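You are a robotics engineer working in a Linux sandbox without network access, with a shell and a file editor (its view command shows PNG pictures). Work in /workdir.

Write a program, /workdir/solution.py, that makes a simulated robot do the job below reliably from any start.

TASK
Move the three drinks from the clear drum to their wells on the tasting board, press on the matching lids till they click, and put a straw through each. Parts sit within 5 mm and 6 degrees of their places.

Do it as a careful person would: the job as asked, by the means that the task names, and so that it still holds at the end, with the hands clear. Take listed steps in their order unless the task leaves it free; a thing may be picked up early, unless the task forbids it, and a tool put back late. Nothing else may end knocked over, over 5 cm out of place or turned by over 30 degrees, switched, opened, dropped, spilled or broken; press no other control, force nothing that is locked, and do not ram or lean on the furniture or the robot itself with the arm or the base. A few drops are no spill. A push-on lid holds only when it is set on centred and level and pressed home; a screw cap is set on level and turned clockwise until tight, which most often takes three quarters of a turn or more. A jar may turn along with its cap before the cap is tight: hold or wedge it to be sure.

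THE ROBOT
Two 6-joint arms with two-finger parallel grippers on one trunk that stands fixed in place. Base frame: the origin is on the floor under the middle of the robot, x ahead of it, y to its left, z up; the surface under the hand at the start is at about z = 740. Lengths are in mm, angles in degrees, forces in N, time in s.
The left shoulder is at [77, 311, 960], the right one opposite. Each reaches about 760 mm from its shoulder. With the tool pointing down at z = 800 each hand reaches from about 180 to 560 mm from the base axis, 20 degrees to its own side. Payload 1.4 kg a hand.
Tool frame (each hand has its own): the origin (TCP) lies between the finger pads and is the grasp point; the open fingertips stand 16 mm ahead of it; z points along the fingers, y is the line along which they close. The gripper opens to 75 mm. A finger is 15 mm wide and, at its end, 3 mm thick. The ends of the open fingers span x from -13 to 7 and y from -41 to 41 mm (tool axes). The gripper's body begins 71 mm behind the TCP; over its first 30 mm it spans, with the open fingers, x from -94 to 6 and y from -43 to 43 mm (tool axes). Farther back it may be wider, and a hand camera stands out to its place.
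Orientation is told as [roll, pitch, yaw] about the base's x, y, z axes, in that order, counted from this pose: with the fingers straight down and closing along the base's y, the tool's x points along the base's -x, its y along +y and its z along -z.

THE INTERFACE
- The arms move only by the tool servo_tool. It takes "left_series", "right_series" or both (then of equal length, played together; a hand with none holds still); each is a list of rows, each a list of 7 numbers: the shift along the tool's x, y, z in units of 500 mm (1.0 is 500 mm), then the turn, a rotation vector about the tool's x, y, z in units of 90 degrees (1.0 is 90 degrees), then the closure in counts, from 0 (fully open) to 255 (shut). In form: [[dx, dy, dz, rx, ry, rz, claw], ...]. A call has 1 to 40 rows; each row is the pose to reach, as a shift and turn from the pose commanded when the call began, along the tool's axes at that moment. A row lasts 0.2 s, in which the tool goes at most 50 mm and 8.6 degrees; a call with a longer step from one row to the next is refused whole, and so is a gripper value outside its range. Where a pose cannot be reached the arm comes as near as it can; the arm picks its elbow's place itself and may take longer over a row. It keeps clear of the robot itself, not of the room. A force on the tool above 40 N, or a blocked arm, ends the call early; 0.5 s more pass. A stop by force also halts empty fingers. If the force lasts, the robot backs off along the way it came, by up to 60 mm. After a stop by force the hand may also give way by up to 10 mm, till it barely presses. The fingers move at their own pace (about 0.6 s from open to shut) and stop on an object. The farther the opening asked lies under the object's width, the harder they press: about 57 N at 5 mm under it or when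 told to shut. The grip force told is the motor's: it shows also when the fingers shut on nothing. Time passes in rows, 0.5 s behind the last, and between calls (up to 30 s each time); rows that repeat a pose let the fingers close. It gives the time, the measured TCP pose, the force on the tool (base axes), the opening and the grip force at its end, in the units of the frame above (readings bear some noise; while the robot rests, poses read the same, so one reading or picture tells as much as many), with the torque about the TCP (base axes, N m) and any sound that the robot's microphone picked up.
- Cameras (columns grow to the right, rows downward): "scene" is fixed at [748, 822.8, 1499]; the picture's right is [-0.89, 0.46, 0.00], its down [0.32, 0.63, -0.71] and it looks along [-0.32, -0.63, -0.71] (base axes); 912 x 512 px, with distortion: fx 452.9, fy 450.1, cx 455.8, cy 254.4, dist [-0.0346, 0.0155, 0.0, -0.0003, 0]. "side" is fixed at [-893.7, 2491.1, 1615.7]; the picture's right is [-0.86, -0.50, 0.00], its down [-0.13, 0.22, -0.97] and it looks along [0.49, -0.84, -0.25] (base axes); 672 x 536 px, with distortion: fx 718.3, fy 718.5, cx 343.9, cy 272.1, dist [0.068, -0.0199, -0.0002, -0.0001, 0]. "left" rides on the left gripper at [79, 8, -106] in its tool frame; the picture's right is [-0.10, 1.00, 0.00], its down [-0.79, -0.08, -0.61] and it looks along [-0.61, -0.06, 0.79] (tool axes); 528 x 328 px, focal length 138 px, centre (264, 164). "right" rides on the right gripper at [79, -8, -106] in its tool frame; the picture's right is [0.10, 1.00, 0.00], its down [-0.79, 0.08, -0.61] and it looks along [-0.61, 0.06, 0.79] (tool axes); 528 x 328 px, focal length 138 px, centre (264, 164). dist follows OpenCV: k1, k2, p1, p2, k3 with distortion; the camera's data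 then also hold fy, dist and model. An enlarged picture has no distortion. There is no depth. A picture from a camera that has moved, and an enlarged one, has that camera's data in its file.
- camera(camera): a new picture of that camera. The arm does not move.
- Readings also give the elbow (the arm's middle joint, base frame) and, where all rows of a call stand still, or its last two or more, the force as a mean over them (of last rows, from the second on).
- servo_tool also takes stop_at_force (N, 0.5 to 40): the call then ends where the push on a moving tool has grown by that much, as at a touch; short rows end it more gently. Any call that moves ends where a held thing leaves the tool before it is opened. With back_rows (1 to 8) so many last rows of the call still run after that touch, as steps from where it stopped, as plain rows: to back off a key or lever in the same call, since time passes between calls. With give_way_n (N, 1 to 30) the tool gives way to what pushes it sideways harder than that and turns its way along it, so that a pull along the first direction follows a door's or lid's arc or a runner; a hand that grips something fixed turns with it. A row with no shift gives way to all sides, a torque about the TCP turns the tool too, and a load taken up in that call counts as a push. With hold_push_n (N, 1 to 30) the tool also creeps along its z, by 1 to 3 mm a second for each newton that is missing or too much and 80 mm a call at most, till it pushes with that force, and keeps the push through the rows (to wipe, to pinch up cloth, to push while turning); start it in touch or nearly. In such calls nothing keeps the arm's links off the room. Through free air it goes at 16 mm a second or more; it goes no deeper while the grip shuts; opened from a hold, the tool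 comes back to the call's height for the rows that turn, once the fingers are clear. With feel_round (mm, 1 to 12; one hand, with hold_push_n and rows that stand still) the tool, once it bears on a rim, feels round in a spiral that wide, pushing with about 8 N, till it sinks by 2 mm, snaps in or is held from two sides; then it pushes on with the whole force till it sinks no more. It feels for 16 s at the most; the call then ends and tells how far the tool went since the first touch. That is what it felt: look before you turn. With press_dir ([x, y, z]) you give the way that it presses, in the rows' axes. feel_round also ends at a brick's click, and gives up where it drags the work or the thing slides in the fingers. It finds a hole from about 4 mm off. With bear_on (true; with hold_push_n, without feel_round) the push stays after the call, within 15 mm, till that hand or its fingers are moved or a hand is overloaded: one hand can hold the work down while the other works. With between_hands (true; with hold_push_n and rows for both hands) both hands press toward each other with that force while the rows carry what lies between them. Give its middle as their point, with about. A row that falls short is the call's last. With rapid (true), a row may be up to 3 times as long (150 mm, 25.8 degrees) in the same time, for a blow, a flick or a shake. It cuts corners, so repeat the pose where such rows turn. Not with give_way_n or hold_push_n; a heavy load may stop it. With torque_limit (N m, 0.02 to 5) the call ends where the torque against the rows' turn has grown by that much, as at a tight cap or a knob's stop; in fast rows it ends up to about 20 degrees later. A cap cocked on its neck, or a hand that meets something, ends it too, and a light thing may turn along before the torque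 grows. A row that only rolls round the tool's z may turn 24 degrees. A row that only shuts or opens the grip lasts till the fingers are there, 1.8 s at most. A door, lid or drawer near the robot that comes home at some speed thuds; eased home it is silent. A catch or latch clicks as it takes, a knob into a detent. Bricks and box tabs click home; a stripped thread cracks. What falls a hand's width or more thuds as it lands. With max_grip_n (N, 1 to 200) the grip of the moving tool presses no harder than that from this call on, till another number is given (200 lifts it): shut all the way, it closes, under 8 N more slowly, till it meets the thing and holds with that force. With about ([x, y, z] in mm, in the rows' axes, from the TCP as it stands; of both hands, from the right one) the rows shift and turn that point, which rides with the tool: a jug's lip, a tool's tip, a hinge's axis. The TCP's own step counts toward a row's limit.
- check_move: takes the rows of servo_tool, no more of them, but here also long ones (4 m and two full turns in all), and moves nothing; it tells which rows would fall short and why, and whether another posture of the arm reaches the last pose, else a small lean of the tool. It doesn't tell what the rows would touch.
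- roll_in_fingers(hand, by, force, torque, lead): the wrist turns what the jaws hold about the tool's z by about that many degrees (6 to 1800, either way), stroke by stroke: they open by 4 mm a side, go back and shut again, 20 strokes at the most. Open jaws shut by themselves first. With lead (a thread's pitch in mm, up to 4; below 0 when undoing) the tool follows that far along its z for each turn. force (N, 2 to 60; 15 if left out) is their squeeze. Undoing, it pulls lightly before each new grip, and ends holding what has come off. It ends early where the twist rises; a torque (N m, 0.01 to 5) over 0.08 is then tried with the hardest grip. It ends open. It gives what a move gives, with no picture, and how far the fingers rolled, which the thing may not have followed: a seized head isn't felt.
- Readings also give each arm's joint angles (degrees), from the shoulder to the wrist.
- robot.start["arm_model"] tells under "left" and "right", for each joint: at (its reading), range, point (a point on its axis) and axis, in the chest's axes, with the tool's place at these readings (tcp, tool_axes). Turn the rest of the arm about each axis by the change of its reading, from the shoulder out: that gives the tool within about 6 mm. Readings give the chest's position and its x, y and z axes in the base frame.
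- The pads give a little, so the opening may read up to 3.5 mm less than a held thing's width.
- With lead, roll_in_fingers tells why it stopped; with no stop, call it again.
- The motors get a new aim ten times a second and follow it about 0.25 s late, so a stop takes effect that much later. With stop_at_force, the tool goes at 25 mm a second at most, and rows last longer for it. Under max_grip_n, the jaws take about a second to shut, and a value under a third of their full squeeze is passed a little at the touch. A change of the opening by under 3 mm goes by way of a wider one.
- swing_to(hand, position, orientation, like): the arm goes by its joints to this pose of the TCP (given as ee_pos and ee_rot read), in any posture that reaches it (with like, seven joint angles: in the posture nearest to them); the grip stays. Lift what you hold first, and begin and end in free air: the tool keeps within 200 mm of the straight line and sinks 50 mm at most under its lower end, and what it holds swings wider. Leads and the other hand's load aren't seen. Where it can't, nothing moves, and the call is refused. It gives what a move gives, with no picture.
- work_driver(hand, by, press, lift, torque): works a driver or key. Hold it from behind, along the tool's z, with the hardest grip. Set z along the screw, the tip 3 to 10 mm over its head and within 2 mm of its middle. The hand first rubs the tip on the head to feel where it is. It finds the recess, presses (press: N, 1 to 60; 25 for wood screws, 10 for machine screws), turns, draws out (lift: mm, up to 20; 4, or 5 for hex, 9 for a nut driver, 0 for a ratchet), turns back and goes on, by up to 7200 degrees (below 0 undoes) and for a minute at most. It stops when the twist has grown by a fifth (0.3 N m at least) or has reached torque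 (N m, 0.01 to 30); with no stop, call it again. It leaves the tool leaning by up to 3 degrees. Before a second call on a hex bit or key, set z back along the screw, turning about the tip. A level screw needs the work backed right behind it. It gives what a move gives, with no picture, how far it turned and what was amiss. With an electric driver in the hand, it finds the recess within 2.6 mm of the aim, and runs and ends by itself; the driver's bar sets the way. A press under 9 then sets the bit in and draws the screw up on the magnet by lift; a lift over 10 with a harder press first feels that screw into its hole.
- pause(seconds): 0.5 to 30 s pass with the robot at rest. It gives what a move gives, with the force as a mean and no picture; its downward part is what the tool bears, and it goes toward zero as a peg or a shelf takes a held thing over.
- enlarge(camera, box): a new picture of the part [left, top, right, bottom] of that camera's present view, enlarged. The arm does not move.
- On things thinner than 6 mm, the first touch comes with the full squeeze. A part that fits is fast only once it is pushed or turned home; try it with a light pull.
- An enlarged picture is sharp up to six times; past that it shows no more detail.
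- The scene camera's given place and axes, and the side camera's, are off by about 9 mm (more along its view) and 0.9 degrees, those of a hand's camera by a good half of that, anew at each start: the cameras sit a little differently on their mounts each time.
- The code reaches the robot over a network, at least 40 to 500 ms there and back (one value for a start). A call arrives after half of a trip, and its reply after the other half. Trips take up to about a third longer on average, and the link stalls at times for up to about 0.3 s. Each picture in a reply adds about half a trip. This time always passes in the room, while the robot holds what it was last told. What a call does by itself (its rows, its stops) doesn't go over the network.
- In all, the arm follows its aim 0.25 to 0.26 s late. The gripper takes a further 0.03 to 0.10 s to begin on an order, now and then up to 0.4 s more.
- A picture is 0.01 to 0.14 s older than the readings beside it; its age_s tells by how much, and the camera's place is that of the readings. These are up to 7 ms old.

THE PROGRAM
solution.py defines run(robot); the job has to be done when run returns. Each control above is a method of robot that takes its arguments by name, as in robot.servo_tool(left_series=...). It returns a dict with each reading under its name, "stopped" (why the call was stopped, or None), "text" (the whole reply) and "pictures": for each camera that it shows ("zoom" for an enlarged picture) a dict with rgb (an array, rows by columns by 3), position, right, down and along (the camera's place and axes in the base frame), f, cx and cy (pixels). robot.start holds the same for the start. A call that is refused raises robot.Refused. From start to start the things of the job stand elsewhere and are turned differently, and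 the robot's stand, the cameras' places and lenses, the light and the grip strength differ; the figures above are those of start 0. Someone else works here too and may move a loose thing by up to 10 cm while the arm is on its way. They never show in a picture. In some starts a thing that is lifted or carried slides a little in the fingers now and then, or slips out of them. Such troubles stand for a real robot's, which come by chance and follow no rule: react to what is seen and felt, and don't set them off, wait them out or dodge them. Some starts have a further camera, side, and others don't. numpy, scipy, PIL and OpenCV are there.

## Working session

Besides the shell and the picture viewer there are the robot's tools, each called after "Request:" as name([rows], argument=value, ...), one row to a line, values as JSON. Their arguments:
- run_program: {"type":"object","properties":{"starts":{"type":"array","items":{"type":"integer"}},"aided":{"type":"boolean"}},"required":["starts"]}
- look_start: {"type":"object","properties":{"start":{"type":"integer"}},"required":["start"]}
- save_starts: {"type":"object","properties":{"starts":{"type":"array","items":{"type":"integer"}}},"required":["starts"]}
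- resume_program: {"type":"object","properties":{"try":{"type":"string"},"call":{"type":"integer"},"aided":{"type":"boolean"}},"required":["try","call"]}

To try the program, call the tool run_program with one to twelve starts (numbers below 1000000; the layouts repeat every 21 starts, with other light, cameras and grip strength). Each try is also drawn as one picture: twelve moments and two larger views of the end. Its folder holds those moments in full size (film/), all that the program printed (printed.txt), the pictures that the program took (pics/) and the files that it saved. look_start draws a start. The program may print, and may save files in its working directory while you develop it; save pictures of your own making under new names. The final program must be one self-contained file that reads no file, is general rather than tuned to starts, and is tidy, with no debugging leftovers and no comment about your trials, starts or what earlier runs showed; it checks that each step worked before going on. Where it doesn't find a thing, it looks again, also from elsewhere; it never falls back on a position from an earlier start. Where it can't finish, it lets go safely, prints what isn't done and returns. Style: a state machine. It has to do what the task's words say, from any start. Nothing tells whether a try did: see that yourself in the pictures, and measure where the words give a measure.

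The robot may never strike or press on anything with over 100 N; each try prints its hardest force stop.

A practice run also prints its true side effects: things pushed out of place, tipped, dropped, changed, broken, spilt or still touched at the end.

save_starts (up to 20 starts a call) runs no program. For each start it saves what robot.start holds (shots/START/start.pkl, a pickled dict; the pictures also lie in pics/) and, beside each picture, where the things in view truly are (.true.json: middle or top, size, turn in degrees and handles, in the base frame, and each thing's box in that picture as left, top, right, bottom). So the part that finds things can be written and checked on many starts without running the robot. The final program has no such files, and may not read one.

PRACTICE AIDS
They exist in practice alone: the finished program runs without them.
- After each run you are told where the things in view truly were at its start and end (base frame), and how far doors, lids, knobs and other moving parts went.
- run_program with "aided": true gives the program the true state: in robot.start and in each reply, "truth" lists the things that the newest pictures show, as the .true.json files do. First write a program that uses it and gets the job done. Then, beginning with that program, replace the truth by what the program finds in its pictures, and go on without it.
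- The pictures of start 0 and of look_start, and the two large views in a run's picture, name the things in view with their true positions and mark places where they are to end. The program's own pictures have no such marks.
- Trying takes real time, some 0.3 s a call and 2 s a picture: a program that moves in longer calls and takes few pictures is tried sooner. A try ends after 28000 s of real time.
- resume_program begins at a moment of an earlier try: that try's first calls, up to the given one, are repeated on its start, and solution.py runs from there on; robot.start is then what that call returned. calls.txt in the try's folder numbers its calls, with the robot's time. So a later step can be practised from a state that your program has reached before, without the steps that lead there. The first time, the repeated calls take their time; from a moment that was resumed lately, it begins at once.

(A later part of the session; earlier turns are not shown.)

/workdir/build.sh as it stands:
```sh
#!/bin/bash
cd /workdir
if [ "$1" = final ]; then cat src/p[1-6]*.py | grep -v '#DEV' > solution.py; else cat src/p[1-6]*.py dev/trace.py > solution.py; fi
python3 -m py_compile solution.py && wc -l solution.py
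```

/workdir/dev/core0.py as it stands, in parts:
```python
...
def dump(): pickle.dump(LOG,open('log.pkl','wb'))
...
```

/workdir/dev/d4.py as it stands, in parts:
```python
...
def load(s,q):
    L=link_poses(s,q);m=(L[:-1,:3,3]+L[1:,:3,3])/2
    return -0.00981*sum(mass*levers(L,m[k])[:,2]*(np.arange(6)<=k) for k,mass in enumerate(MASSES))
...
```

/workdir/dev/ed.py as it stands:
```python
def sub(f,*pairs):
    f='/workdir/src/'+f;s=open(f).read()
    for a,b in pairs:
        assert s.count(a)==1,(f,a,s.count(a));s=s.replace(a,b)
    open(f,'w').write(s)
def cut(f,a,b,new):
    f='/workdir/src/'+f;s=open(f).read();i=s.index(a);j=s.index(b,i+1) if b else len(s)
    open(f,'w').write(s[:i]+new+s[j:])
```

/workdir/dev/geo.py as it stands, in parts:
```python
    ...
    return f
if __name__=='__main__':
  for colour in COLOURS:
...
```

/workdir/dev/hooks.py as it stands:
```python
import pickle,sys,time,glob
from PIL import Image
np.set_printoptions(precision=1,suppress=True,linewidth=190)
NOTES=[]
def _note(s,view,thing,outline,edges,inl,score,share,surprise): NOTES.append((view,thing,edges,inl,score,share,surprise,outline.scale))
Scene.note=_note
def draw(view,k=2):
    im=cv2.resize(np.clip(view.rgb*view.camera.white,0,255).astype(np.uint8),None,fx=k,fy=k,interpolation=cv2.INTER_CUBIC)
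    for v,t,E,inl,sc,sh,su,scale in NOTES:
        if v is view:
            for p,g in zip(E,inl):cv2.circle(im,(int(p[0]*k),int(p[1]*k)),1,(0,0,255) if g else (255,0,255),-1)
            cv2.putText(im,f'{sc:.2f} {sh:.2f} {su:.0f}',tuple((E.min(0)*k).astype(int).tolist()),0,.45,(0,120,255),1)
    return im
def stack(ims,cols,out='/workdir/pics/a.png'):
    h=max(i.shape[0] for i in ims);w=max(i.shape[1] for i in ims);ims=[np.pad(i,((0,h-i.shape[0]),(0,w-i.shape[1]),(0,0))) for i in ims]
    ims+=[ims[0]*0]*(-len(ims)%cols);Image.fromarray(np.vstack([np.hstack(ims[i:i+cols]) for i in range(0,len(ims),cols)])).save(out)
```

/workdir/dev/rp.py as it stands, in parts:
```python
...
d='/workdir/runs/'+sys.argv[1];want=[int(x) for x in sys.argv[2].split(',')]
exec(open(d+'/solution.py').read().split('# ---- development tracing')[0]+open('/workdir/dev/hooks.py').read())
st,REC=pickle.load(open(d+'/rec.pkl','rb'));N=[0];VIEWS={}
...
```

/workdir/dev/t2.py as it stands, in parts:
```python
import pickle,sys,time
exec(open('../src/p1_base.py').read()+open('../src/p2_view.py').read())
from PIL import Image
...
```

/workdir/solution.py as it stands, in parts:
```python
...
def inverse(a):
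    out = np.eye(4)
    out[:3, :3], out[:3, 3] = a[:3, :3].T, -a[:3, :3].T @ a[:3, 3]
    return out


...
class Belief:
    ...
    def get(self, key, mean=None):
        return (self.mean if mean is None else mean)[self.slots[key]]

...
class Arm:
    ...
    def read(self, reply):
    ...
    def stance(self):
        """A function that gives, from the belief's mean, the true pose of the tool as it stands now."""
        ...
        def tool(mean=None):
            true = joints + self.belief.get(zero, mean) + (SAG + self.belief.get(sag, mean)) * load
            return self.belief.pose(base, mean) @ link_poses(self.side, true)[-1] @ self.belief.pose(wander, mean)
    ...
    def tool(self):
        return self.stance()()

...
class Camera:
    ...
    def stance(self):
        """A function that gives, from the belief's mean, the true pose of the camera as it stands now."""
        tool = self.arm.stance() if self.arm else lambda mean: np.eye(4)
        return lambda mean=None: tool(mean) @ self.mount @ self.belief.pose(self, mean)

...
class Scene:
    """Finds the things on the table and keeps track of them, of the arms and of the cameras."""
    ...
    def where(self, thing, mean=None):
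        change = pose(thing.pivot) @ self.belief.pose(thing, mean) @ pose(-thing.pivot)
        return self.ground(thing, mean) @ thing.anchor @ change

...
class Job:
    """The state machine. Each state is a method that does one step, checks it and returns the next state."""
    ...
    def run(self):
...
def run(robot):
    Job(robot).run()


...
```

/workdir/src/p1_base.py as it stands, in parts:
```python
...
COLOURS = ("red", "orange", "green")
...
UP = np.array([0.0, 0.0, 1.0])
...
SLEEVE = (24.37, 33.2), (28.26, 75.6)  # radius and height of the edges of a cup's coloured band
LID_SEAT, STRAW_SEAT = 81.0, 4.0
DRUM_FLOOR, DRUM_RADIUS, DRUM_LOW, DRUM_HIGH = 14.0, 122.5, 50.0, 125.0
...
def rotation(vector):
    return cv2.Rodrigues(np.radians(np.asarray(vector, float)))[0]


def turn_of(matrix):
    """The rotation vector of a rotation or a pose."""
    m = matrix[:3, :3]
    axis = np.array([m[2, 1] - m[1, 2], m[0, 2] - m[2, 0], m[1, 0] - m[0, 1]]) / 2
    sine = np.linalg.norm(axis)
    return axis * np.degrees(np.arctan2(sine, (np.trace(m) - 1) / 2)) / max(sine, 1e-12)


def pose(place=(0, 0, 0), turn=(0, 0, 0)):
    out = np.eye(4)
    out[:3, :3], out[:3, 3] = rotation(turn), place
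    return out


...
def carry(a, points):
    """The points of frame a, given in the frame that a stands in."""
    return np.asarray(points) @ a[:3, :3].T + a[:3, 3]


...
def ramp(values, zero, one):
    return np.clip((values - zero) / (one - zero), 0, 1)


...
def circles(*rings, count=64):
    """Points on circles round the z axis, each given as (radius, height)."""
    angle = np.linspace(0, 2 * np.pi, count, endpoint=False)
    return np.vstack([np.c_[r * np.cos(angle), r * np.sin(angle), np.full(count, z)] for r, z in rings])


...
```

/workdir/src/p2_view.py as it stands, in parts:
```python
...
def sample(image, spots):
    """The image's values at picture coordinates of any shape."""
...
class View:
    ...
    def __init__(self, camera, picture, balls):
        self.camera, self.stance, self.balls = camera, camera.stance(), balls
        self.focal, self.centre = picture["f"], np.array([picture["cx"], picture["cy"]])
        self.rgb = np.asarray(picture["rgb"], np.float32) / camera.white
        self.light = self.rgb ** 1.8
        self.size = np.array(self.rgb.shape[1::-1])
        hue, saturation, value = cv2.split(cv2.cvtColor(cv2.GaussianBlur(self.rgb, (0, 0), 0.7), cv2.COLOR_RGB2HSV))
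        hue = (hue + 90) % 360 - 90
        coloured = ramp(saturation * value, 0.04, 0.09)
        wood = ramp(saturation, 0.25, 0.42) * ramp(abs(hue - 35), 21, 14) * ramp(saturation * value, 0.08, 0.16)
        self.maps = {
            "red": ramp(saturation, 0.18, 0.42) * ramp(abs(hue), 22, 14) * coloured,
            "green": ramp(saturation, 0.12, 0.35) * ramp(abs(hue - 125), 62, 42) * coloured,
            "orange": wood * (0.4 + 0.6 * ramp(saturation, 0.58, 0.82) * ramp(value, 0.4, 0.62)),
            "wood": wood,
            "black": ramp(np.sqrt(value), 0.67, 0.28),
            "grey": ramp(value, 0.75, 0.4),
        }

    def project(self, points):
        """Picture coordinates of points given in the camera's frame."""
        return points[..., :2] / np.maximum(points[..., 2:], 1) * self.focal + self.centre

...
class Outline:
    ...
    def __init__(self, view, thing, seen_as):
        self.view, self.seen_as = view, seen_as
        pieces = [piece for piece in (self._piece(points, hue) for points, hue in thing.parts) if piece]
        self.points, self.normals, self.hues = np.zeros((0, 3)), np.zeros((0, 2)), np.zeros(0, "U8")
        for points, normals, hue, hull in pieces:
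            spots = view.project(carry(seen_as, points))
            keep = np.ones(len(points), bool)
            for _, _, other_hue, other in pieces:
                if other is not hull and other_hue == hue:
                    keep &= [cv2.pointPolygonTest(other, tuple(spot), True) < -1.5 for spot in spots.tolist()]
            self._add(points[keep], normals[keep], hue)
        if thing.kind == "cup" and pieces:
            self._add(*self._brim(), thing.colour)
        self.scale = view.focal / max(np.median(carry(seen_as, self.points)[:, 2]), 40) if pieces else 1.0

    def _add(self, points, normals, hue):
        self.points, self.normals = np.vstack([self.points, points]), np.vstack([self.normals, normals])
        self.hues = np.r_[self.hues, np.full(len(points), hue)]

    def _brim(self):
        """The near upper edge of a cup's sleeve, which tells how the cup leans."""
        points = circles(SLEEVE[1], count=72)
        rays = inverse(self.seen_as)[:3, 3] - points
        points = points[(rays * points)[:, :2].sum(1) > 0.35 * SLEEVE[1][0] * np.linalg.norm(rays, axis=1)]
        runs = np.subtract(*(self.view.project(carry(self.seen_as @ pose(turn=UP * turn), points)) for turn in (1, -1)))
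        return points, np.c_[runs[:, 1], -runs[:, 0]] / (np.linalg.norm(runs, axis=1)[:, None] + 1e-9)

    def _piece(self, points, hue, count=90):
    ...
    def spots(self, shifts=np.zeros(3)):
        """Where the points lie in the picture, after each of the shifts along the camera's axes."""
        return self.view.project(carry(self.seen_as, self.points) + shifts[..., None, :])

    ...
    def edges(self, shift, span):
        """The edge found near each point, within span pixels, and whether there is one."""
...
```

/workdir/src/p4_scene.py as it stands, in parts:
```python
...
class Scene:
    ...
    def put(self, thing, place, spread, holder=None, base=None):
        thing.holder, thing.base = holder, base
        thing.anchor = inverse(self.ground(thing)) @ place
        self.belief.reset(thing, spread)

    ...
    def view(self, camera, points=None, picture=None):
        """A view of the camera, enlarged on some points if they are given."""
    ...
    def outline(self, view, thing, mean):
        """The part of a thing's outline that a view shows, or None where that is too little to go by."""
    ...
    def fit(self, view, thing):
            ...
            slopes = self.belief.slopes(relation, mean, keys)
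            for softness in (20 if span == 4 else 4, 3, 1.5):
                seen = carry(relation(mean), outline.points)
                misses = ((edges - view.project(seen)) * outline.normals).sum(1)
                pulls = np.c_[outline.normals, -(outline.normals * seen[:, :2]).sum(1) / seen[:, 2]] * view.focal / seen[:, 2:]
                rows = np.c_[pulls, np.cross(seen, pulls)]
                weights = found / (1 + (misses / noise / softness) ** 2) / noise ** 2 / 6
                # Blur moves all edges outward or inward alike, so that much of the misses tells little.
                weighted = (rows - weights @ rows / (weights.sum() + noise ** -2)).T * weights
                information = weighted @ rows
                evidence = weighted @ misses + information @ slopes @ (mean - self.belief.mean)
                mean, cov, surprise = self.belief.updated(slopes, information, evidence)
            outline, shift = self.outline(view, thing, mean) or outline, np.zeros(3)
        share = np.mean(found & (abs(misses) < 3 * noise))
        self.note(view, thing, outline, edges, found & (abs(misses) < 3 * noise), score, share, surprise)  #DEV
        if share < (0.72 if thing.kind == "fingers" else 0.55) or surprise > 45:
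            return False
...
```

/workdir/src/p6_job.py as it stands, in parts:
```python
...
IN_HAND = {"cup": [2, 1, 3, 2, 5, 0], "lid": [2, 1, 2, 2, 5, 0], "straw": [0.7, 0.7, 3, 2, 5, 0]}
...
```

View /workdir/pics/a.png

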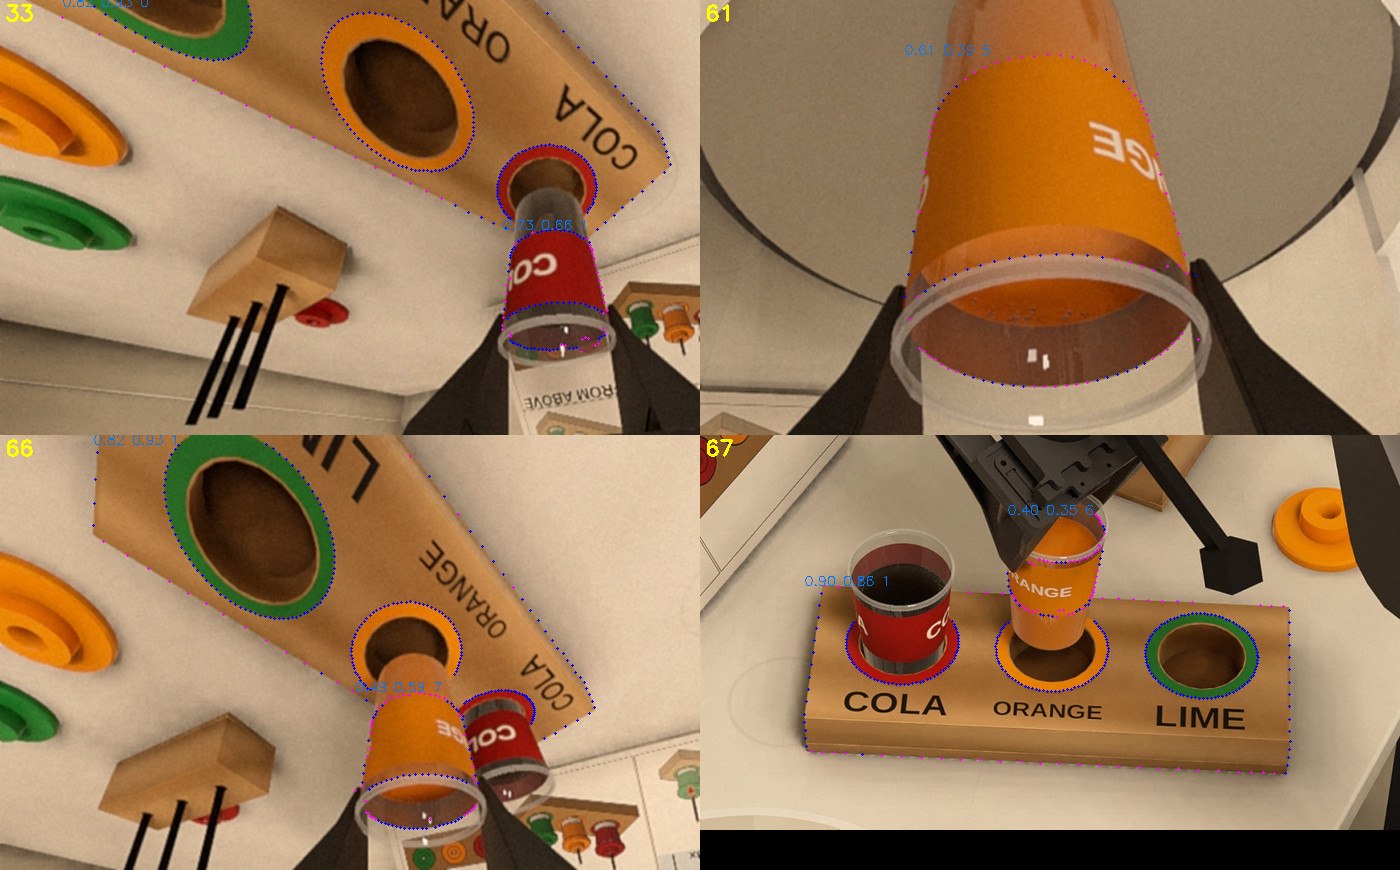

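```bash
cd /workdir/dev && cat > f1.py <<'E'
"""extract close cup views from a run"""
import sys,pickle,os
d='/workdir/runs/'+sys.argv[1]
exec(open(d+'/solution.py').read().split('# ---- development tracing')[0]+open('/workdir/dev/hooks.py').read())
st,REC=pickle.load(open(d+'/rec.pkl','rb'));N=[0];OUT=[]
class Done(BaseException):pass
class R:
    start=st
    class Refused(Exception):pass
    def __getattr__(s,k):
        def f(**kw):
            if N[0]>=len(REC) or (job.move and job.move.thing.kind!='cup'):raise Done
            k0,kw0,r=REC[N[0]];N[0]+=1;assert k0==k,(N,k,k0);r=dict(r)
            if r.get('pictures'):r['pictures']={c:dict(p,rgb=cv2.imdecode(p['rgb'],1)) for c,p in r['pictures'].items()}
            return r
        return f
for c in(Scene,Job,Planner,Arm):
    for n in('note_peak','note_seen','note_check','note_any'):setattr(c,n,lambda *a:None)
def trb(s): raise Done
Job.note_trouble=trb
_f=Scene.fit
def fit(s,v,t):
    r=_f(s,v,t)
    if job.move and t is job.move.thing and v.camera.arm is job.move.arm and v.focal>170:
        C=inverse(v.stance());a=v.camera.arm
        OUT.append(dict(run=sys.argv[1],n=N[0],pic=REC[N[0]-1][2]['pictures']['zoom'],white=v.camera.white,colour=t.colour,held=bool(t.holder),seen=C@s.where(t),world=C,tool=C@a.tool(),opening=a.opening,side=a.side,tilt=job.move.tilt,anchor=C@a.tool()@t.anchor if t.holder else None))
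    return r
Scene.fit=fit
job=Job(R())
try:job.run()
except Done:pass
pickle.dump(OUT,open(f'/tmp/cups_{sys.argv[1]}.pkl','wb'));print(sys.argv[1],len(OUT))
E
export OMP_NUM_THREADS=1; ls ../runs | grep -E '^(013|014|021)' | xargs -P2 -n1 python3 f1.py 2>&1 | tail -20
cat > f2.py <<'E'
import glob
exec(''.join(open(f).read() for f in sorted(glob.glob('/workdir/src/p[1-2]*.py')))+open('/workdir/dev/hooks.py').read().replace('Scene.note=_note',''))
D=sum([pickle.load(open(f,'rb')) for f in sorted(glob.glob('/tmp/cups_01*.pkl'))],[])
ims=[]
for col in('orange','green','red'):
  k=0
  for r in sorted({d['run'] for d in D}):
    x=[d for d in D if d['run']==r and d['colour']==col and d['held']]
    if x and k<(8 if col=='orange' else 4):
        k+=1;im=cv2.resize(cv2.imdecode(x[0]['pic']['rgb'],1),(350,218),interpolation=cv2.INTER_AREA);cv2.putText(im,f"{r[9:]} t{x[0]['tilt']:.0f}",(5,20),0,.6,(255,255,0),2);ims.append(im)
stack(ims,4)
E
python3 f2.py
```

```text
bring: no clear way for the left hand
014_start0 6
013_start12 59
reach: no clear way for the right hand
014_start10 0
014_start1 44
014_start4 51
014_start2 57
014_start5 48
014_start6 58
014_start7 53
014_start8 51
014_start9 42
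grasp: the orange cup is not where it should be
021_start4 16
enter: the orange cup is not where it should be
021_start6 17
```

View /workdir/pics/a.png

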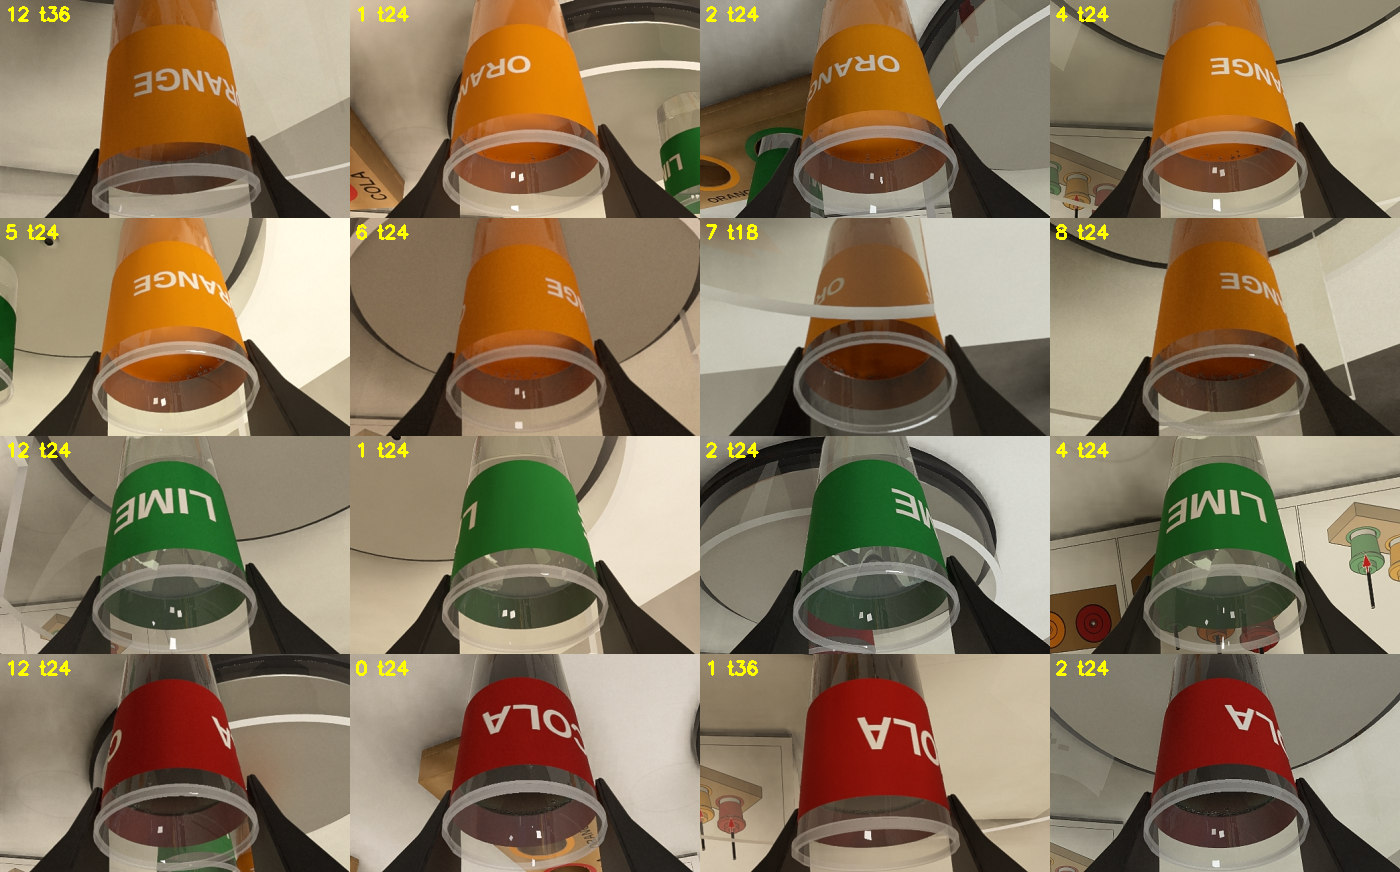

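```bash
cd /workdir/dev && cat > f3.py <<'E'
exec(open('f2.py').read().split('ims=[]')[0])
np.set_printoptions(precision=2)
for col in('orange','red','green'):
  for r in sorted({d['run'] for d in D}):
    x=[d for d in D if d['run']==r and d['colour']==col and not d['held']]
    for d in x[2:3]+x[-1:]*(col=='orange'):
        rgb=cv2.imdecode(d['pic']['rgb'],1).astype(np.float32)/d['white'];h=cv2.cvtColor(cv2.GaussianBlur(rgb,(0,0),.7),cv2.COLOR_RGB2HSV);o=[]
        for ring in((24,29),(24.7,36),(28,73),(28.5,78.5)):
            P=circles(ring);ray=inverse(d['seen'])[:3,3]-P;P=carry(d['seen'],P[(ray*P)[:,:2].sum(1)>.3*ring[0]*np.linalg.norm(ray,axis=1)])
            v=sample(h,P[:,:2]/P[:,2:]*d['pic']['f']+(d['pic']['cx'],d['pic']['cy']));o.append(f"{np.percentile(v[:,1],[20,50,80])} {np.median(v[:,2]):.2f}" if len(v) else '')
        print(col,r[9:],*o,sep=' | ')
E
python3 f3.py
```

```text
orange | 12 | [0.45 0.62 0.71] 0.73 | [0.96 0.98 0.98] 0.82 | [0.96 0.97 0.98] 0.86 | [0.38 0.66 0.71] 0.72
orange | 12 | [0.64 0.71 0.79] 0.88 | [0.93 0.97 0.97] 0.81 | [0.96 0.97 0.98] 0.97 | [0.58 0.68 0.76] 0.85
orange | 1 | [0.36 0.46 0.51] 0.92 | [0.93 0.96 0.96] 0.94 | [0.95 0.97 0.98] 0.97 | [0.54 0.69 0.76] 0.93
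orange | 1 | [0.6  0.68 0.71] 0.87 | [0.91 0.95 0.96] 0.84 | [0.96 0.98 0.99] 0.98 | [0.56 0.6  0.64] 0.79
orange | 2 | [0.38 0.49 0.51] 0.98 | [0.91 0.94 0.95] 0.98 | [0.95 0.96 0.97] 0.99 | [0.63 0.72 0.77] 0.97
orange | 2 | [0.54 0.67 0.71] 0.67 | [0.92 0.95 0.97] 0.66 | [0.92 0.96 0.97] 0.80 | [0.48 0.58 0.64] 0.56
orange | 4 | [0.46 0.6  0.67] 0.73 | [0.96 0.97 0.98] 0.84 | [0.96 0.98 0.98] 0.93 | [0.62 0.73 0.79] 0.93
orange | 4 | [0.7  0.83 0.85] 0.97 | [0.69 0.82 0.84] 0.98 | [0.73 0.84 0.85] 0.94 | [0.72 0.82 0.85] 0.94
orange | 5 | [0.43 0.54 0.57] 0.76 | [0.93 0.95 0.96] 0.86 | [0.94 0.96 0.97] 0.88 | [0.59 0.7  0.76] 0.87
orange | 5 | [0.54 0.62 0.69] 0.79 | [0.89 0.94 0.95] 0.76 | [0.94 0.97 0.98] 0.94 | [0.49 0.59 0.67] 0.66
orange | 6 | [0.49 0.62 0.74] 0.89 | [0.93 0.96 0.98] 1.05 | [0.96 0.98 0.99] 1.07 | [0.67 0.75 0.83] 1.06
orange | 6 | [0.59 0.62 0.66] 0.89 | [0.86 0.91 0.93] 0.87 | [0.92 0.95 0.96] 1.04 | [0.48 0.55 0.67] 0.76
orange | 7 | [0.28 0.36 0.44] 0.55 | [0.55 0.66 0.71] 0.50 | [0.54 0.57 0.61] 0.66 | [0.33 0.4  0.43] 0.60
orange | 7 | [0.67 0.68 0.8 ] 0.74 | [0.94 0.95 0.96] 0.70 | [0.57 0.67 0.73] 0.60 | [0.06 0.08 0.09] 0.77
orange | 8 | [0.44 0.49 0.54] 0.66 | [0.94 0.96 0.97] 0.70 | [0.96 0.98 0.99] 0.78 | [0.51 0.61 0.72] 0.74
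orange | 8 | [0.57 0.6  0.76] 0.78 | [0.9  0.93 0.97] 0.76 | [0.89 0.91 0.94] 0.91 | [0.3  0.44 0.52] 0.65
orange | 9 | [0.28 0.37 0.43] 0.63 | [0.6  0.62 0.64] 0.59 | [0.67 0.7  0.72] 0.71 | [0.43 0.47 0.49] 0.69
orange | 9 | [0.69 0.73 0.78] 0.81 | [0.93 0.94 0.95] 0.80 | [0.7  0.81 0.84] 0.81 | [0.09 0.19 0.24] 0.74
red | 12 | [0.05 0.09 0.21] 0.39 | [0.83 0.87 0.88] 0.60 | [0.87 0.89 0.9 ] 0.62 | [0.1  0.12 0.16] 0.25
red | 0 | [0.06 0.07 0.12] 0.43 | [0.83 0.86 0.88] 0.54 | [0.84 0.88 0.89] 0.59 | [0.05 0.1  0.11] 0.31
red | 1 | [0.09 0.13 0.17] 0.33 | [0.91 0.92 0.93] 0.59 | [0.9  0.91 0.92] 0.64 | [0.14 0.18 0.2 ] 0.31
red | 2 | [0.03 0.04 0.11] 0.42 | [0.87 0.88 0.9 ] 0.64 | [0.88 0.88 0.9 ] 0.68 | [0.06 0.08 0.09] 0.27
red | 4 | [0.04 0.09 0.14] 0.37 | [0.84 0.86 0.89] 0.69 | [0.85 0.87 0.89] 0.68 | [0.1  0.11 0.14] 0.27
red | 5 | [0.03 0.08 0.13] 0.45 | [0.83 0.86 0.87] 0.68 | [0.85 0.88 0.88] 0.66 | [0.08 0.12 0.14] 0.31
red | 6 | [0.06 0.15 0.21] 0.38 | [0.9  0.91 0.92] 0.66 | [0.9  0.91 0.92] 0.76 | [0.15 0.18 0.2 ] 0.31
red | 7 | [0.05 0.09 0.14] 0.39 | [0.87 0.89 0.91] 0.64 | [0.88 0.89 0.9 ] 0.68 | [0.08 0.12 0.16] 0.29
red | 8 | [0.05 0.11 0.13] 0.36 | [0.84 0.86 0.88] 0.68 | [0.88 0.89 0.9 ] 0.70 | [0.12 0.15 0.2 ] 0.25
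red | 9 | [0.06 0.08 0.1 ] 0.44 | [0.87 0.89 0.91] 0.62 | [0.87 0.9  0.91] 0.67 | [0.07 0.1  0.13] 0.32
green | 12 | [0.05 0.06 0.08] 0.77 | [0.7  0.72 0.73] 0.54 | [0.7  0.71 0.73] 0.59 | [0.05 0.06 0.08] 0.56
green | 1 | [0.05 0.08 0.09] 0.74 | [0.64 0.67 0.68] 0.54 | [0.65 0.68 0.68] 0.56 | [0.05 0.06 0.08] 0.58
green | 2 | [0.03 0.05 0.12] 0.61 | [0.7  0.73 0.75] 0.46 | [0.72 0.75 0.76] 0.47 | [0.04 0.05 0.06] 0.48
green | 4 | [0.05 0.06 0.07] 0.72 | [0.68 0.71 0.71] 0.53 | [0.69 0.71 0.73] 0.54 | [0.05 0.07 0.08] 0.51
green | 5 | [0.03 0.04 0.07] 0.79 | [0.67 0.7  0.71] 0.56 | [0.68 0.7  0.7 ] 0.63 | [0.04 0.06 0.09] 0.62
green | 6 | [0.05 0.07 0.08] 0.79 | [0.66 0.72 0.73] 0.55 | [0.7  0.72 0.73] 0.56 | [0.05 0.07 0.08] 0.58
green | 7 | [0.05 0.06 0.07] 0.70 | [0.65 0.7  0.71] 0.42 | [0.72 0.73 0.75] 0.44 | [0.04 0.07 0.07] 0.48
green | 8 | [0.05 0.06 0.07] 0.73 | [0.65 0.67 0.68] 0.61 | [0.67 0.7  0.71] 0.61 | [0.05 0.07 0.08] 0.52
green | 9 | [0.04 0.06 0.07] 0.60 | [0.67 0.72 0.73] 0.43 | [0.71 0.74 0.75] 0.43 | [0.05 0.06 0.07] 0.47
```

```bash
cd /workdir/dev && python3 - <<'E'
from ed import *
sub('p2_view.py',('''            "orange": wood * (0.4 + 0.6 * ramp(saturation, 0.58, 0.82) * ramp(value, 0.4, 0.62)),
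''','''            "orange": wood * (0.35 + 0.65 * ramp(saturation, 0.58, 0.92) * ramp(value, 0.35, 0.55)),
            "amber": wood * saturation ** 4,
'''),('self._add(*self._brim(), thing.colour)','self._add(*self._brim(), "amber" if thing.colour == "orange" else thing.colour)'))
E
cat > f4.py <<'E'
import glob
exec(''.join(open(f).read() for f in sorted(glob.glob('/workdir/src/p[1-6]*.py')))+open('/workdir/dev/hooks.py').read())
np.set_printoptions(precision=2)
D=sum([pickle.load(open(f,'rb')) for f in sorted(glob.glob('/tmp/cups_01*.pkl'))],[])
st=pickle.load(open('/workdir/shots/0/start.pkl','rb'))
class R: start=st
def bench(d,place,spread,held):
    S=Scene(R);a=S.arms[d['side']<0];c=S.cameras[a];c.white=d['white'];c.mount=inverse(d['tool']);a.opening=d['opening'];S.belief.cov*=1e-6
    t=S.cups[d['colour']];S.put(t,c.stance()()@place,spread,holder=a if held else None)
    v=S.view(c,picture=dict(d['pic'],rgb=cv2.imdecode(d['pic']['rgb'],1)));v.balls=[v.balls[d['side']<0]];NOTES.clear()
    ok=S.fit(v,t);return S,v,t,ok,inverse(v.stance())@S.where(t)
def kinds(o):
    z=o.points[:,2];n=len(o._brim()[0]);ray=inverse(o.seen_as)[:3,3]-o.points;near=(ray*o.points)[:,:2].sum(1)>0
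    return np.where(z<SLEEVE[0][1]+.01,0,np.where(z<SLEEVE[1][1]-.01,1,np.where(near,2,3)))
if __name__=='__main__':
  for col in COLOURS:
    A=[]
    for d in D:
        if d['colour']==col and not d['held']:
            S,v,t,ok,P=bench(d,d['seen'],[2,2,2,.3,.3,0],False)
            if ok:
                o=S.outline(v,t,S.belief.mean);E,f=o.edges(np.zeros(3),1.5*o.scale);m=((E-o.spots())*o.normals).sum(1)/o.scale;k=kinds(o)
                A.append([np.median(m[f&(k==j)]) if (f&(k==j)).sum()>3 else np.nan for j in range(4)]+[f[k==j].mean() for j in range(4)]+[NOTES[-1][5],np.linalg.norm(P[:3,3])-np.linalg.norm(d['seen'][:3,3])])
    A=np.array(A);print(col,len(A),'bottom side brim far | found | share depth\n',np.nanpercentile(A,[10,50,90],axis=0))
E
OMP_NUM_THREADS=1 python3 f4.py 2>&1 | grep -v Warn;  sed -i 's/weights.sum() + noise \*\* -2/weights.sum() + 1e9/' ../src/p4_scene.py;  OMP_NUM_THREADS=1 python3 f4.py 2>&1 | grep -v Warn
```

```text
red 72 bottom side brim far | found | share depth
 [[-0.02 -0.03 -0.02 -0.01  1.    0.79  0.9   0.8   0.82 -0.17]
 [ 0.03 -0.    0.02  0.02  1.    0.94  0.95  0.95  0.9  -0.03]
 [ 0.06  0.04  0.06  0.05  1.    1.    1.    1.    0.92  0.07]]
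orange 52 bottom side brim far | found | share depth
 [[-0.02 -0.04 -0.03 -0.02  0.77  0.63  0.76  0.65  0.67 -0.23]
 [ 0.01  0.01  0.02  0.01  1.    0.89  0.91  0.85  0.89 -0.04]
 [ 0.04  0.05  0.04  0.03  1.    1.    1.    1.    0.93  0.1 ]]
green 62 bottom side brim far | found | share depth
 [[-0.05 -0.05 -0.05 -0.03  0.96  0.73  0.89  0.77  0.82 -0.26]
 [ 0.    0.01  0.    0.    1.    0.89  0.95  0.95  0.9  -0.05]
 [ 0.04  0.04  0.05  0.03  1.    0.94  1.    0.98  0.94  0.06]]
red 72 bottom side brim far | found | share depth
 [[-0.01 -0.04 -0.02 -0.01  1.    0.79  0.9   0.79  0.82 -0.25]
 [ 0.01 -0.02  0.01 -0.    1.    0.94  0.95  0.95  0.9  -0.16]
 [ 0.02  0.02  0.02  0.01  1.    1.    1.    1.    0.92 -0.01]]
orange 52 bottom side brim far | found | share depth
 [[-0.03 -0.03 -0.01 -0.01  0.77  0.63  0.76  0.65  0.67 -0.22]
 [ 0.    0.    0.   -0.    1.    0.92  0.93  0.85  0.89 -0.12]
 [ 0.02  0.03  0.02  0.01  1.    1.    1.    1.    0.93  0.05]]
green 62 bottom side brim far | found | share depth
 [[-0.01 -0.03 -0.03 -0.01  0.96  0.73  0.89  0.77  0.82 -0.25]
 [-0.    0.   -0.    0.    1.    0.89  0.95  0.95  0.9  -0.09]
 [ 0.01  0.02  0.02  0.01  1.    0.94  1.    0.98  0.94  0.04]]
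```

```bash
cd /workdir/dev && cat > f5.py <<'E'
exec(open('f4.py').read().split("if __name__")[0])
rng=np.random.default_rng(0);bad=[]
for col in COLOURS:
    A=[]
    for i,d in list(enumerate(D))[::2]:
        if d['colour']==col and d['held']:
            out=[]
            for k in range(3):
                piv=pose(UP*86);base=d['anchor'];y=(inverse(base)@d['tool'])[:3,1];base=base@pose(turn=UP*np.degrees(np.arctan2(-y[0],y[1])))
                e=rng.normal(size=6)*[1.5,.3,2,.5,4,0]*(k>0)
                S,v,t,ok,P=bench(d,base@piv@pose(e[:3],e[3:])@inverse(piv),IN_HAND['cup'],True)
                out.append((bool(ok),NOTES[-1][5] if NOTES else 0,P[:3,3]))
                if not ok or out[-1][1]<.7: bad.append(draw(v,.88))
            A.append([*[o[0] for o in out],*[o[1] for o in out],*[np.linalg.norm(o[2]-out[0][2]) for o in out[1:]]])
    A=np.array(A);print(col,len(A),A[:,:3].mean(0),'\n',np.percentile(A[:,3:],[0,10,50,90,100],axis=0))
print(len(bad))
if bad:stack(bad[::max(1,len(bad)//9)][:9],3)
E
OMP_NUM_THREADS=1 python3 f5.py;  sed -i 's/weights.sum() + 1e9/weights.sum() + noise ** -2/' ../src/p4_scene.py;  OMP_NUM_THREADS=1 python3 f5.py
```

```text
red 42 [1.   1.   0.98] 
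 [[0.55 0.55 0.53 0.01 0.01]
 [0.6  0.6  0.6  0.02 0.05]
 [0.72 0.71 0.71 0.12 0.13]
 [0.79 0.78 0.78 0.35 0.45]
 [0.82 0.81 0.82 0.65 5.01]]
orange 46 [1.   0.96 1.  ] 
 [[0.57 0.39 0.57 0.01 0.02]
 [0.62 0.62 0.63 0.02 0.03]
 [0.7  0.69 0.7  0.11 0.15]
 [0.78 0.78 0.78 0.36 0.34]
 [0.84 0.84 0.83 9.87 0.44]]
green 49 [0.94 0.96 0.94] 
 [[0.49 0.49 0.51 0.02 0.02]
 [0.56 0.58 0.57 0.05 0.04]
 [0.72 0.71 0.71 0.11 0.14]
 [0.81 0.8  0.81 0.34 0.34]
 [0.84 0.85 0.84 5.11 4.95]]
184
red 42 [1.   0.98 0.98] 
 [[0.55 0.54 0.53 0.05 0.04]
 [0.6  0.59 0.62 0.09 0.14]
 [0.72 0.71 0.71 0.37 0.54]
 [0.79 0.8  0.78 1.1  1.26]
 [0.81 0.82 0.82 2.4  5.03]]
orange 46 [1.   0.96 1.  ] 
 [[ 0.56  0.37  0.56  0.03  0.01]
 [ 0.62  0.61  0.62  0.07  0.1 ]
 [ 0.7   0.69  0.71  0.27  0.42]
 [ 0.79  0.78  0.79  1.01  0.92]
 [ 0.84  0.82  0.8  10.09  1.7 ]]
green 49 [0.94 0.94 0.94] 
 [[0.49 0.51 0.51 0.03 0.02]
 [0.57 0.58 0.57 0.12 0.09]
 [0.71 0.71 0.71 0.34 0.53]
 [0.82 0.8  0.8  1.03 1.22]
 [0.84 0.84 0.84 5.11 4.95]]
183
```

View /workdir/pics/a.png

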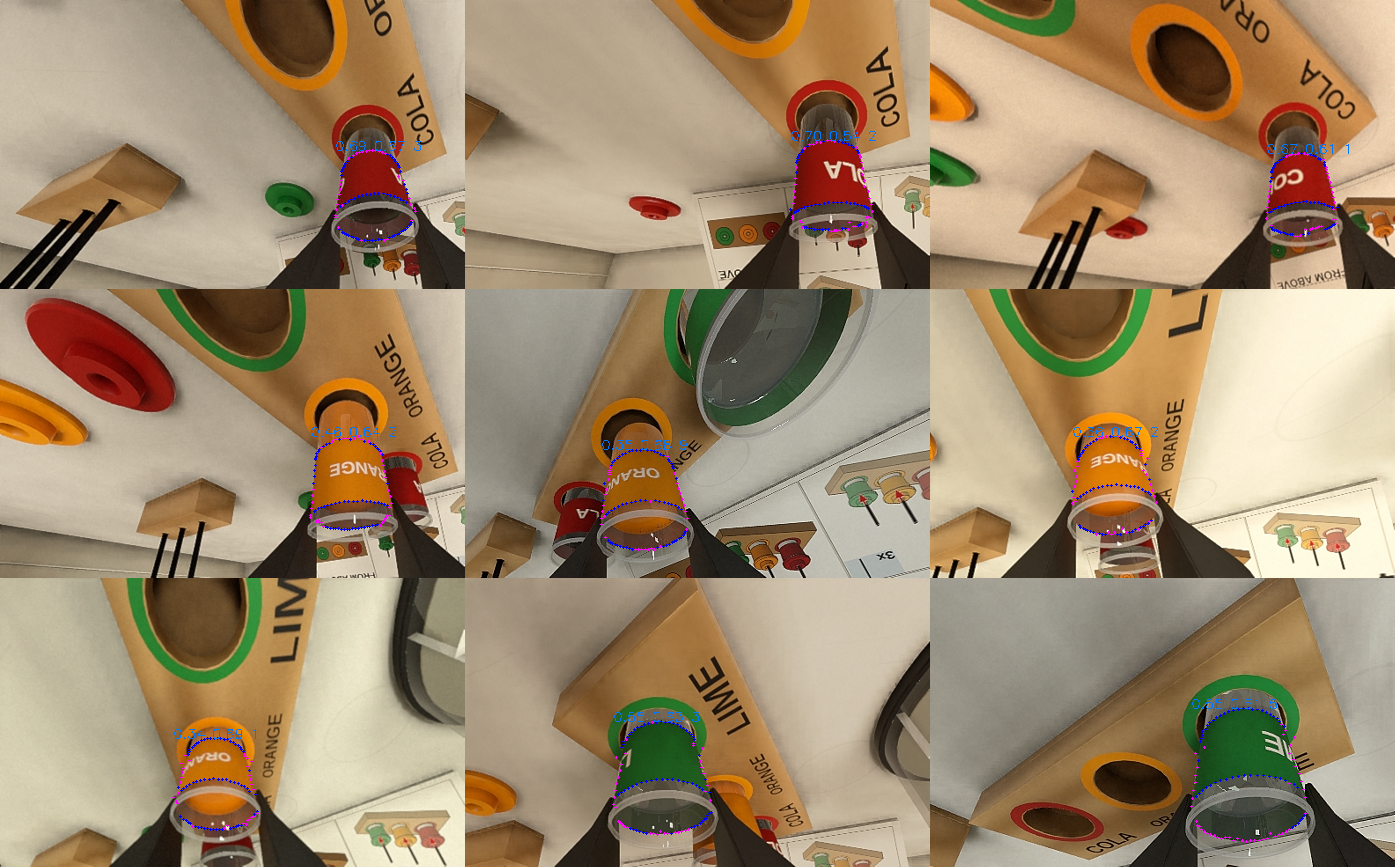

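```bash
cd /workdir/dev && cat > f6.py <<'E'
exec(open('f4.py').read().split("if __name__")[0])
from scipy.optimize import least_squares
np.set_printoptions(precision=3)
for i,d in enumerate(D):
    if d['held'] and not D[i-1]['held']:
        S,v,t,ok,P=bench(d,d['anchor'],IN_HAND['cup'],True)
        o=S.outline(v,t,S.belief.mean);E,f=o.edges(np.zeros(3),2*o.scale);k=kinds(o);y=(inverse(P)@d['tool'])[:3,1];Rz=rotation(UP*np.degrees(np.arctan2(-y[0],y[1])))
        def res(x):
            q=o.points@Rz;u=(q[:,2:]-33.2)/42.4;q=q*(1+np.r_[x[6:8],0]*(1-u)+np.r_[x[8:10],0]*u)
            return (((E-v.project(carry(P@pose(x[:3],x[3:6]),q@Rz.T)))*o.normals).sum(1)/o.scale)[f]
        r=least_squares(lambda x:np.r_[res(x),x[5],.3*(np.linalg.norm(carry(P@pose(x[:3],x[3:6]),UP*76))-np.linalg.norm(carry(d['anchor'],UP*76)))],np.zeros(10),loss='cauchy',f_scale=.15)
        print(d['run'][9:],d['colour'],d['opening'],r.x[6:],'rms',np.median(abs(res(r.x))).round(3),'turn',turn_of(inverse(d['anchor']@pose(turn=turn_of(Rz)))@P@pose(r.x[:3],r.x[3:6])@pose(turn=turn_of(Rz))).round(1))
E
OMP_NUM_THREADS=1 python3 f6.py
```

```text
12 red 55.4 [ 0.008 -0.043 -0.027 -0.048] rms 0.041 turn [-0.  -0.7  0. ]
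12 orange 54.7 [-0.001 -0.048  0.    -0.048] rms 0.032 turn [-0.   0.1 -0. ]
12 green 54.7 [ 0.009 -0.041 -0.012 -0.047] rms 0.026 turn [-0.  -0.5  0. ]
0 red 54.5 [ 0.004 -0.048 -0.001 -0.049] rms 0.033 turn [-0.1 -0.1  0. ]
1 red 55.1 [ 0.007 -0.044 -0.031 -0.045] rms 0.034 turn [ 0.2 -0.5 -0. ]
1 orange 55.5 [ 0.012 -0.04  -0.033 -0.047] rms 0.024 turn [ 0. -1. -0.]
1 green 54.8 [ 0.011 -0.038 -0.025 -0.047] rms 0.035 turn [ 0.3 -1.1 -0. ]
2 green 55.5 [ 0.002 -0.048 -0.009 -0.049] rms 0.026 turn [ 0.2 -0.4 -0. ]
2 red 55.1 [ 0.009 -0.043 -0.02  -0.049] rms 0.032 turn [ 0.1 -0.7 -0. ]
2 orange 54.4 [ 0.009 -0.043 -0.022 -0.048] rms 0.029 turn [-0.  -0.7 -0. ]
4 red 54.6 [ 0.008 -0.042 -0.019 -0.047] rms 0.024 turn [ 0.3 -0.7  0. ]
4 orange 54.6 [ 0.01  -0.043 -0.018 -0.047] rms 0.035 turn [ 0.1 -0.8  0. ]
4 green 54.6 [ 0.002 -0.045 -0.015 -0.049] rms 0.029 turn [-0.1 -0.5 -0. ]
5 red 55.3 [ 0.034 -0.031 -0.056 -0.05 ] rms 0.034 turn [ 0.1 -2.1  0. ]
5 orange 53.9 [ 0.012 -0.044 -0.029 -0.05 ] rms 0.024 turn [-0.1 -0.9  0. ]
5 green 54.7 [ 0.027 -0.033 -0.051 -0.05 ] rms 0.035 turn [-0.2 -2.   0. ]
6 red 55.3 [ 0.022 -0.037 -0.068 -0.048] rms 0.031 turn [ 0.2 -2.  -0. ]
6 orange 54.3 [ 0.019 -0.039 -0.033 -0.045] rms 0.036 turn [ 0.2 -1.3 -0. ]
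6 green 54.9 [ 0.076 -0.014  0.063 -0.014] rms 0.029 turn [0. 1. 0.]
7 green 55.7 [ 0.018 -0.03  -0.039 -0.048] rms 0.037 turn [ 0.2 -1.6  0. ]
7 red 54.6 [ 0.011 -0.048 -0.021 -0.049] rms 0.034 turn [-0.1 -0.6  0. ]
7 orange 55.0 [ 0.017 -0.044  0.003 -0.048] rms 0.031 turn [ 0.  -0.5 -0. ]
8 green 55.4 [ 0.003 -0.047 -0.012 -0.052] rms 0.032 turn [-0.  -0.4 -0. ]
8 orange 54.7 [-0.004 -0.051  0.012 -0.047] rms 0.035 turn [0.  0.5 0. ]
8 red 54.3 [ 0.011 -0.044 -0.022 -0.048] rms 0.041 turn [ 0.1 -0.7 -0. ]
9 red 55.2 [ 0.014 -0.043 -0.029 -0.047] rms 0.029 turn [ 0.  -0.8  0. ]
9 orange 54.6 [ 0.    -0.045 -0.007 -0.048] rms 0.045 turn [-0.2 -0.4  0. ]
9 green 54.2 [ 0.    -0.047 -0.006 -0.049] rms 0.022 turn [-0.2  0.1  0. ]
```

```bash
cd /workdir/dev && python3 - <<'E'
from ed import *
sub('p4_scene.py',('weights.sum() + noise ** -2','weights.sum() + 0.25 ** -2'))
sub('p1_base.py',("LID_SEAT, STRAW_SEAT =","CUP_SQUASH = 0.952  # how much of its width a cup keeps in the grip\nLID_SEAT, STRAW_SEAT ="))
sub('p2_view.py',('''        pieces = [piece for piece in (self._piece(points, hue) for points, hue in thing.parts) if piece]
''','''        shape = (1, CUP_SQUASH if thing.kind == "cup" and thing.holder else 1, 1)
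        pieces = [piece for piece in (self._piece(points * shape, hue) for points, hue in thing.parts) if piece]
'''),('self._brim(),','self._brim(circles(SLEEVE[1], count=72) * shape),'),('def _brim(self):','def _brim(self, points):'),('''        points = circles(SLEEVE[1], count=72)
        rays''','        rays'))
E
sed -i 's/n=len(o._brim()\[0\]);//' f4.py; OMP_NUM_THREADS=1 python3 f5.py
```

```text
red 42 [1. 1. 1.] 
 [[0.75 0.74 0.72 0.01 0.01]
 [0.78 0.78 0.77 0.02 0.04]
 [0.86 0.86 0.85 0.11 0.17]
 [0.89 0.9  0.89 0.28 0.34]
 [0.95 0.96 0.95 0.57 0.71]]
orange 46 [1. 1. 1.] 
 [[0.64 0.62 0.61 0.01 0.01]
 [0.75 0.76 0.75 0.02 0.03]
 [0.84 0.84 0.84 0.11 0.15]
 [0.92 0.92 0.92 0.36 0.41]
 [0.94 0.94 0.94 0.46 0.63]]
green 49 [1. 1. 1.] 
 [[0.6  0.61 0.61 0.02 0.01]
 [0.71 0.71 0.72 0.03 0.02]
 [0.83 0.83 0.83 0.1  0.15]
 [0.92 0.92 0.92 0.3  0.32]
 [0.94 0.94 0.93 0.37 0.78]]
22
```

View /workdir/pics/a.png

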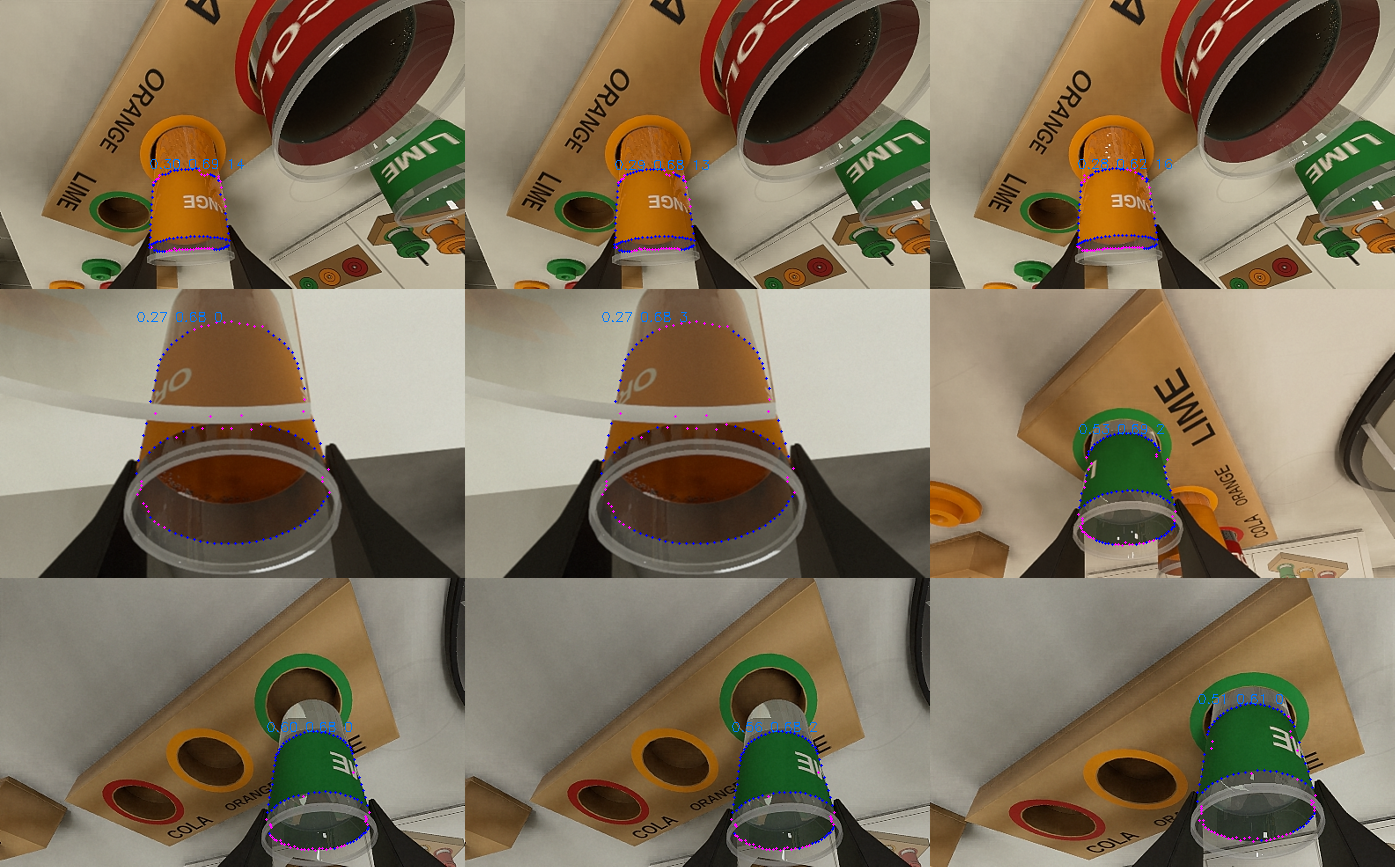

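```bash
cd /workdir && ./build.sh
```

```text
1498 solution.py
```

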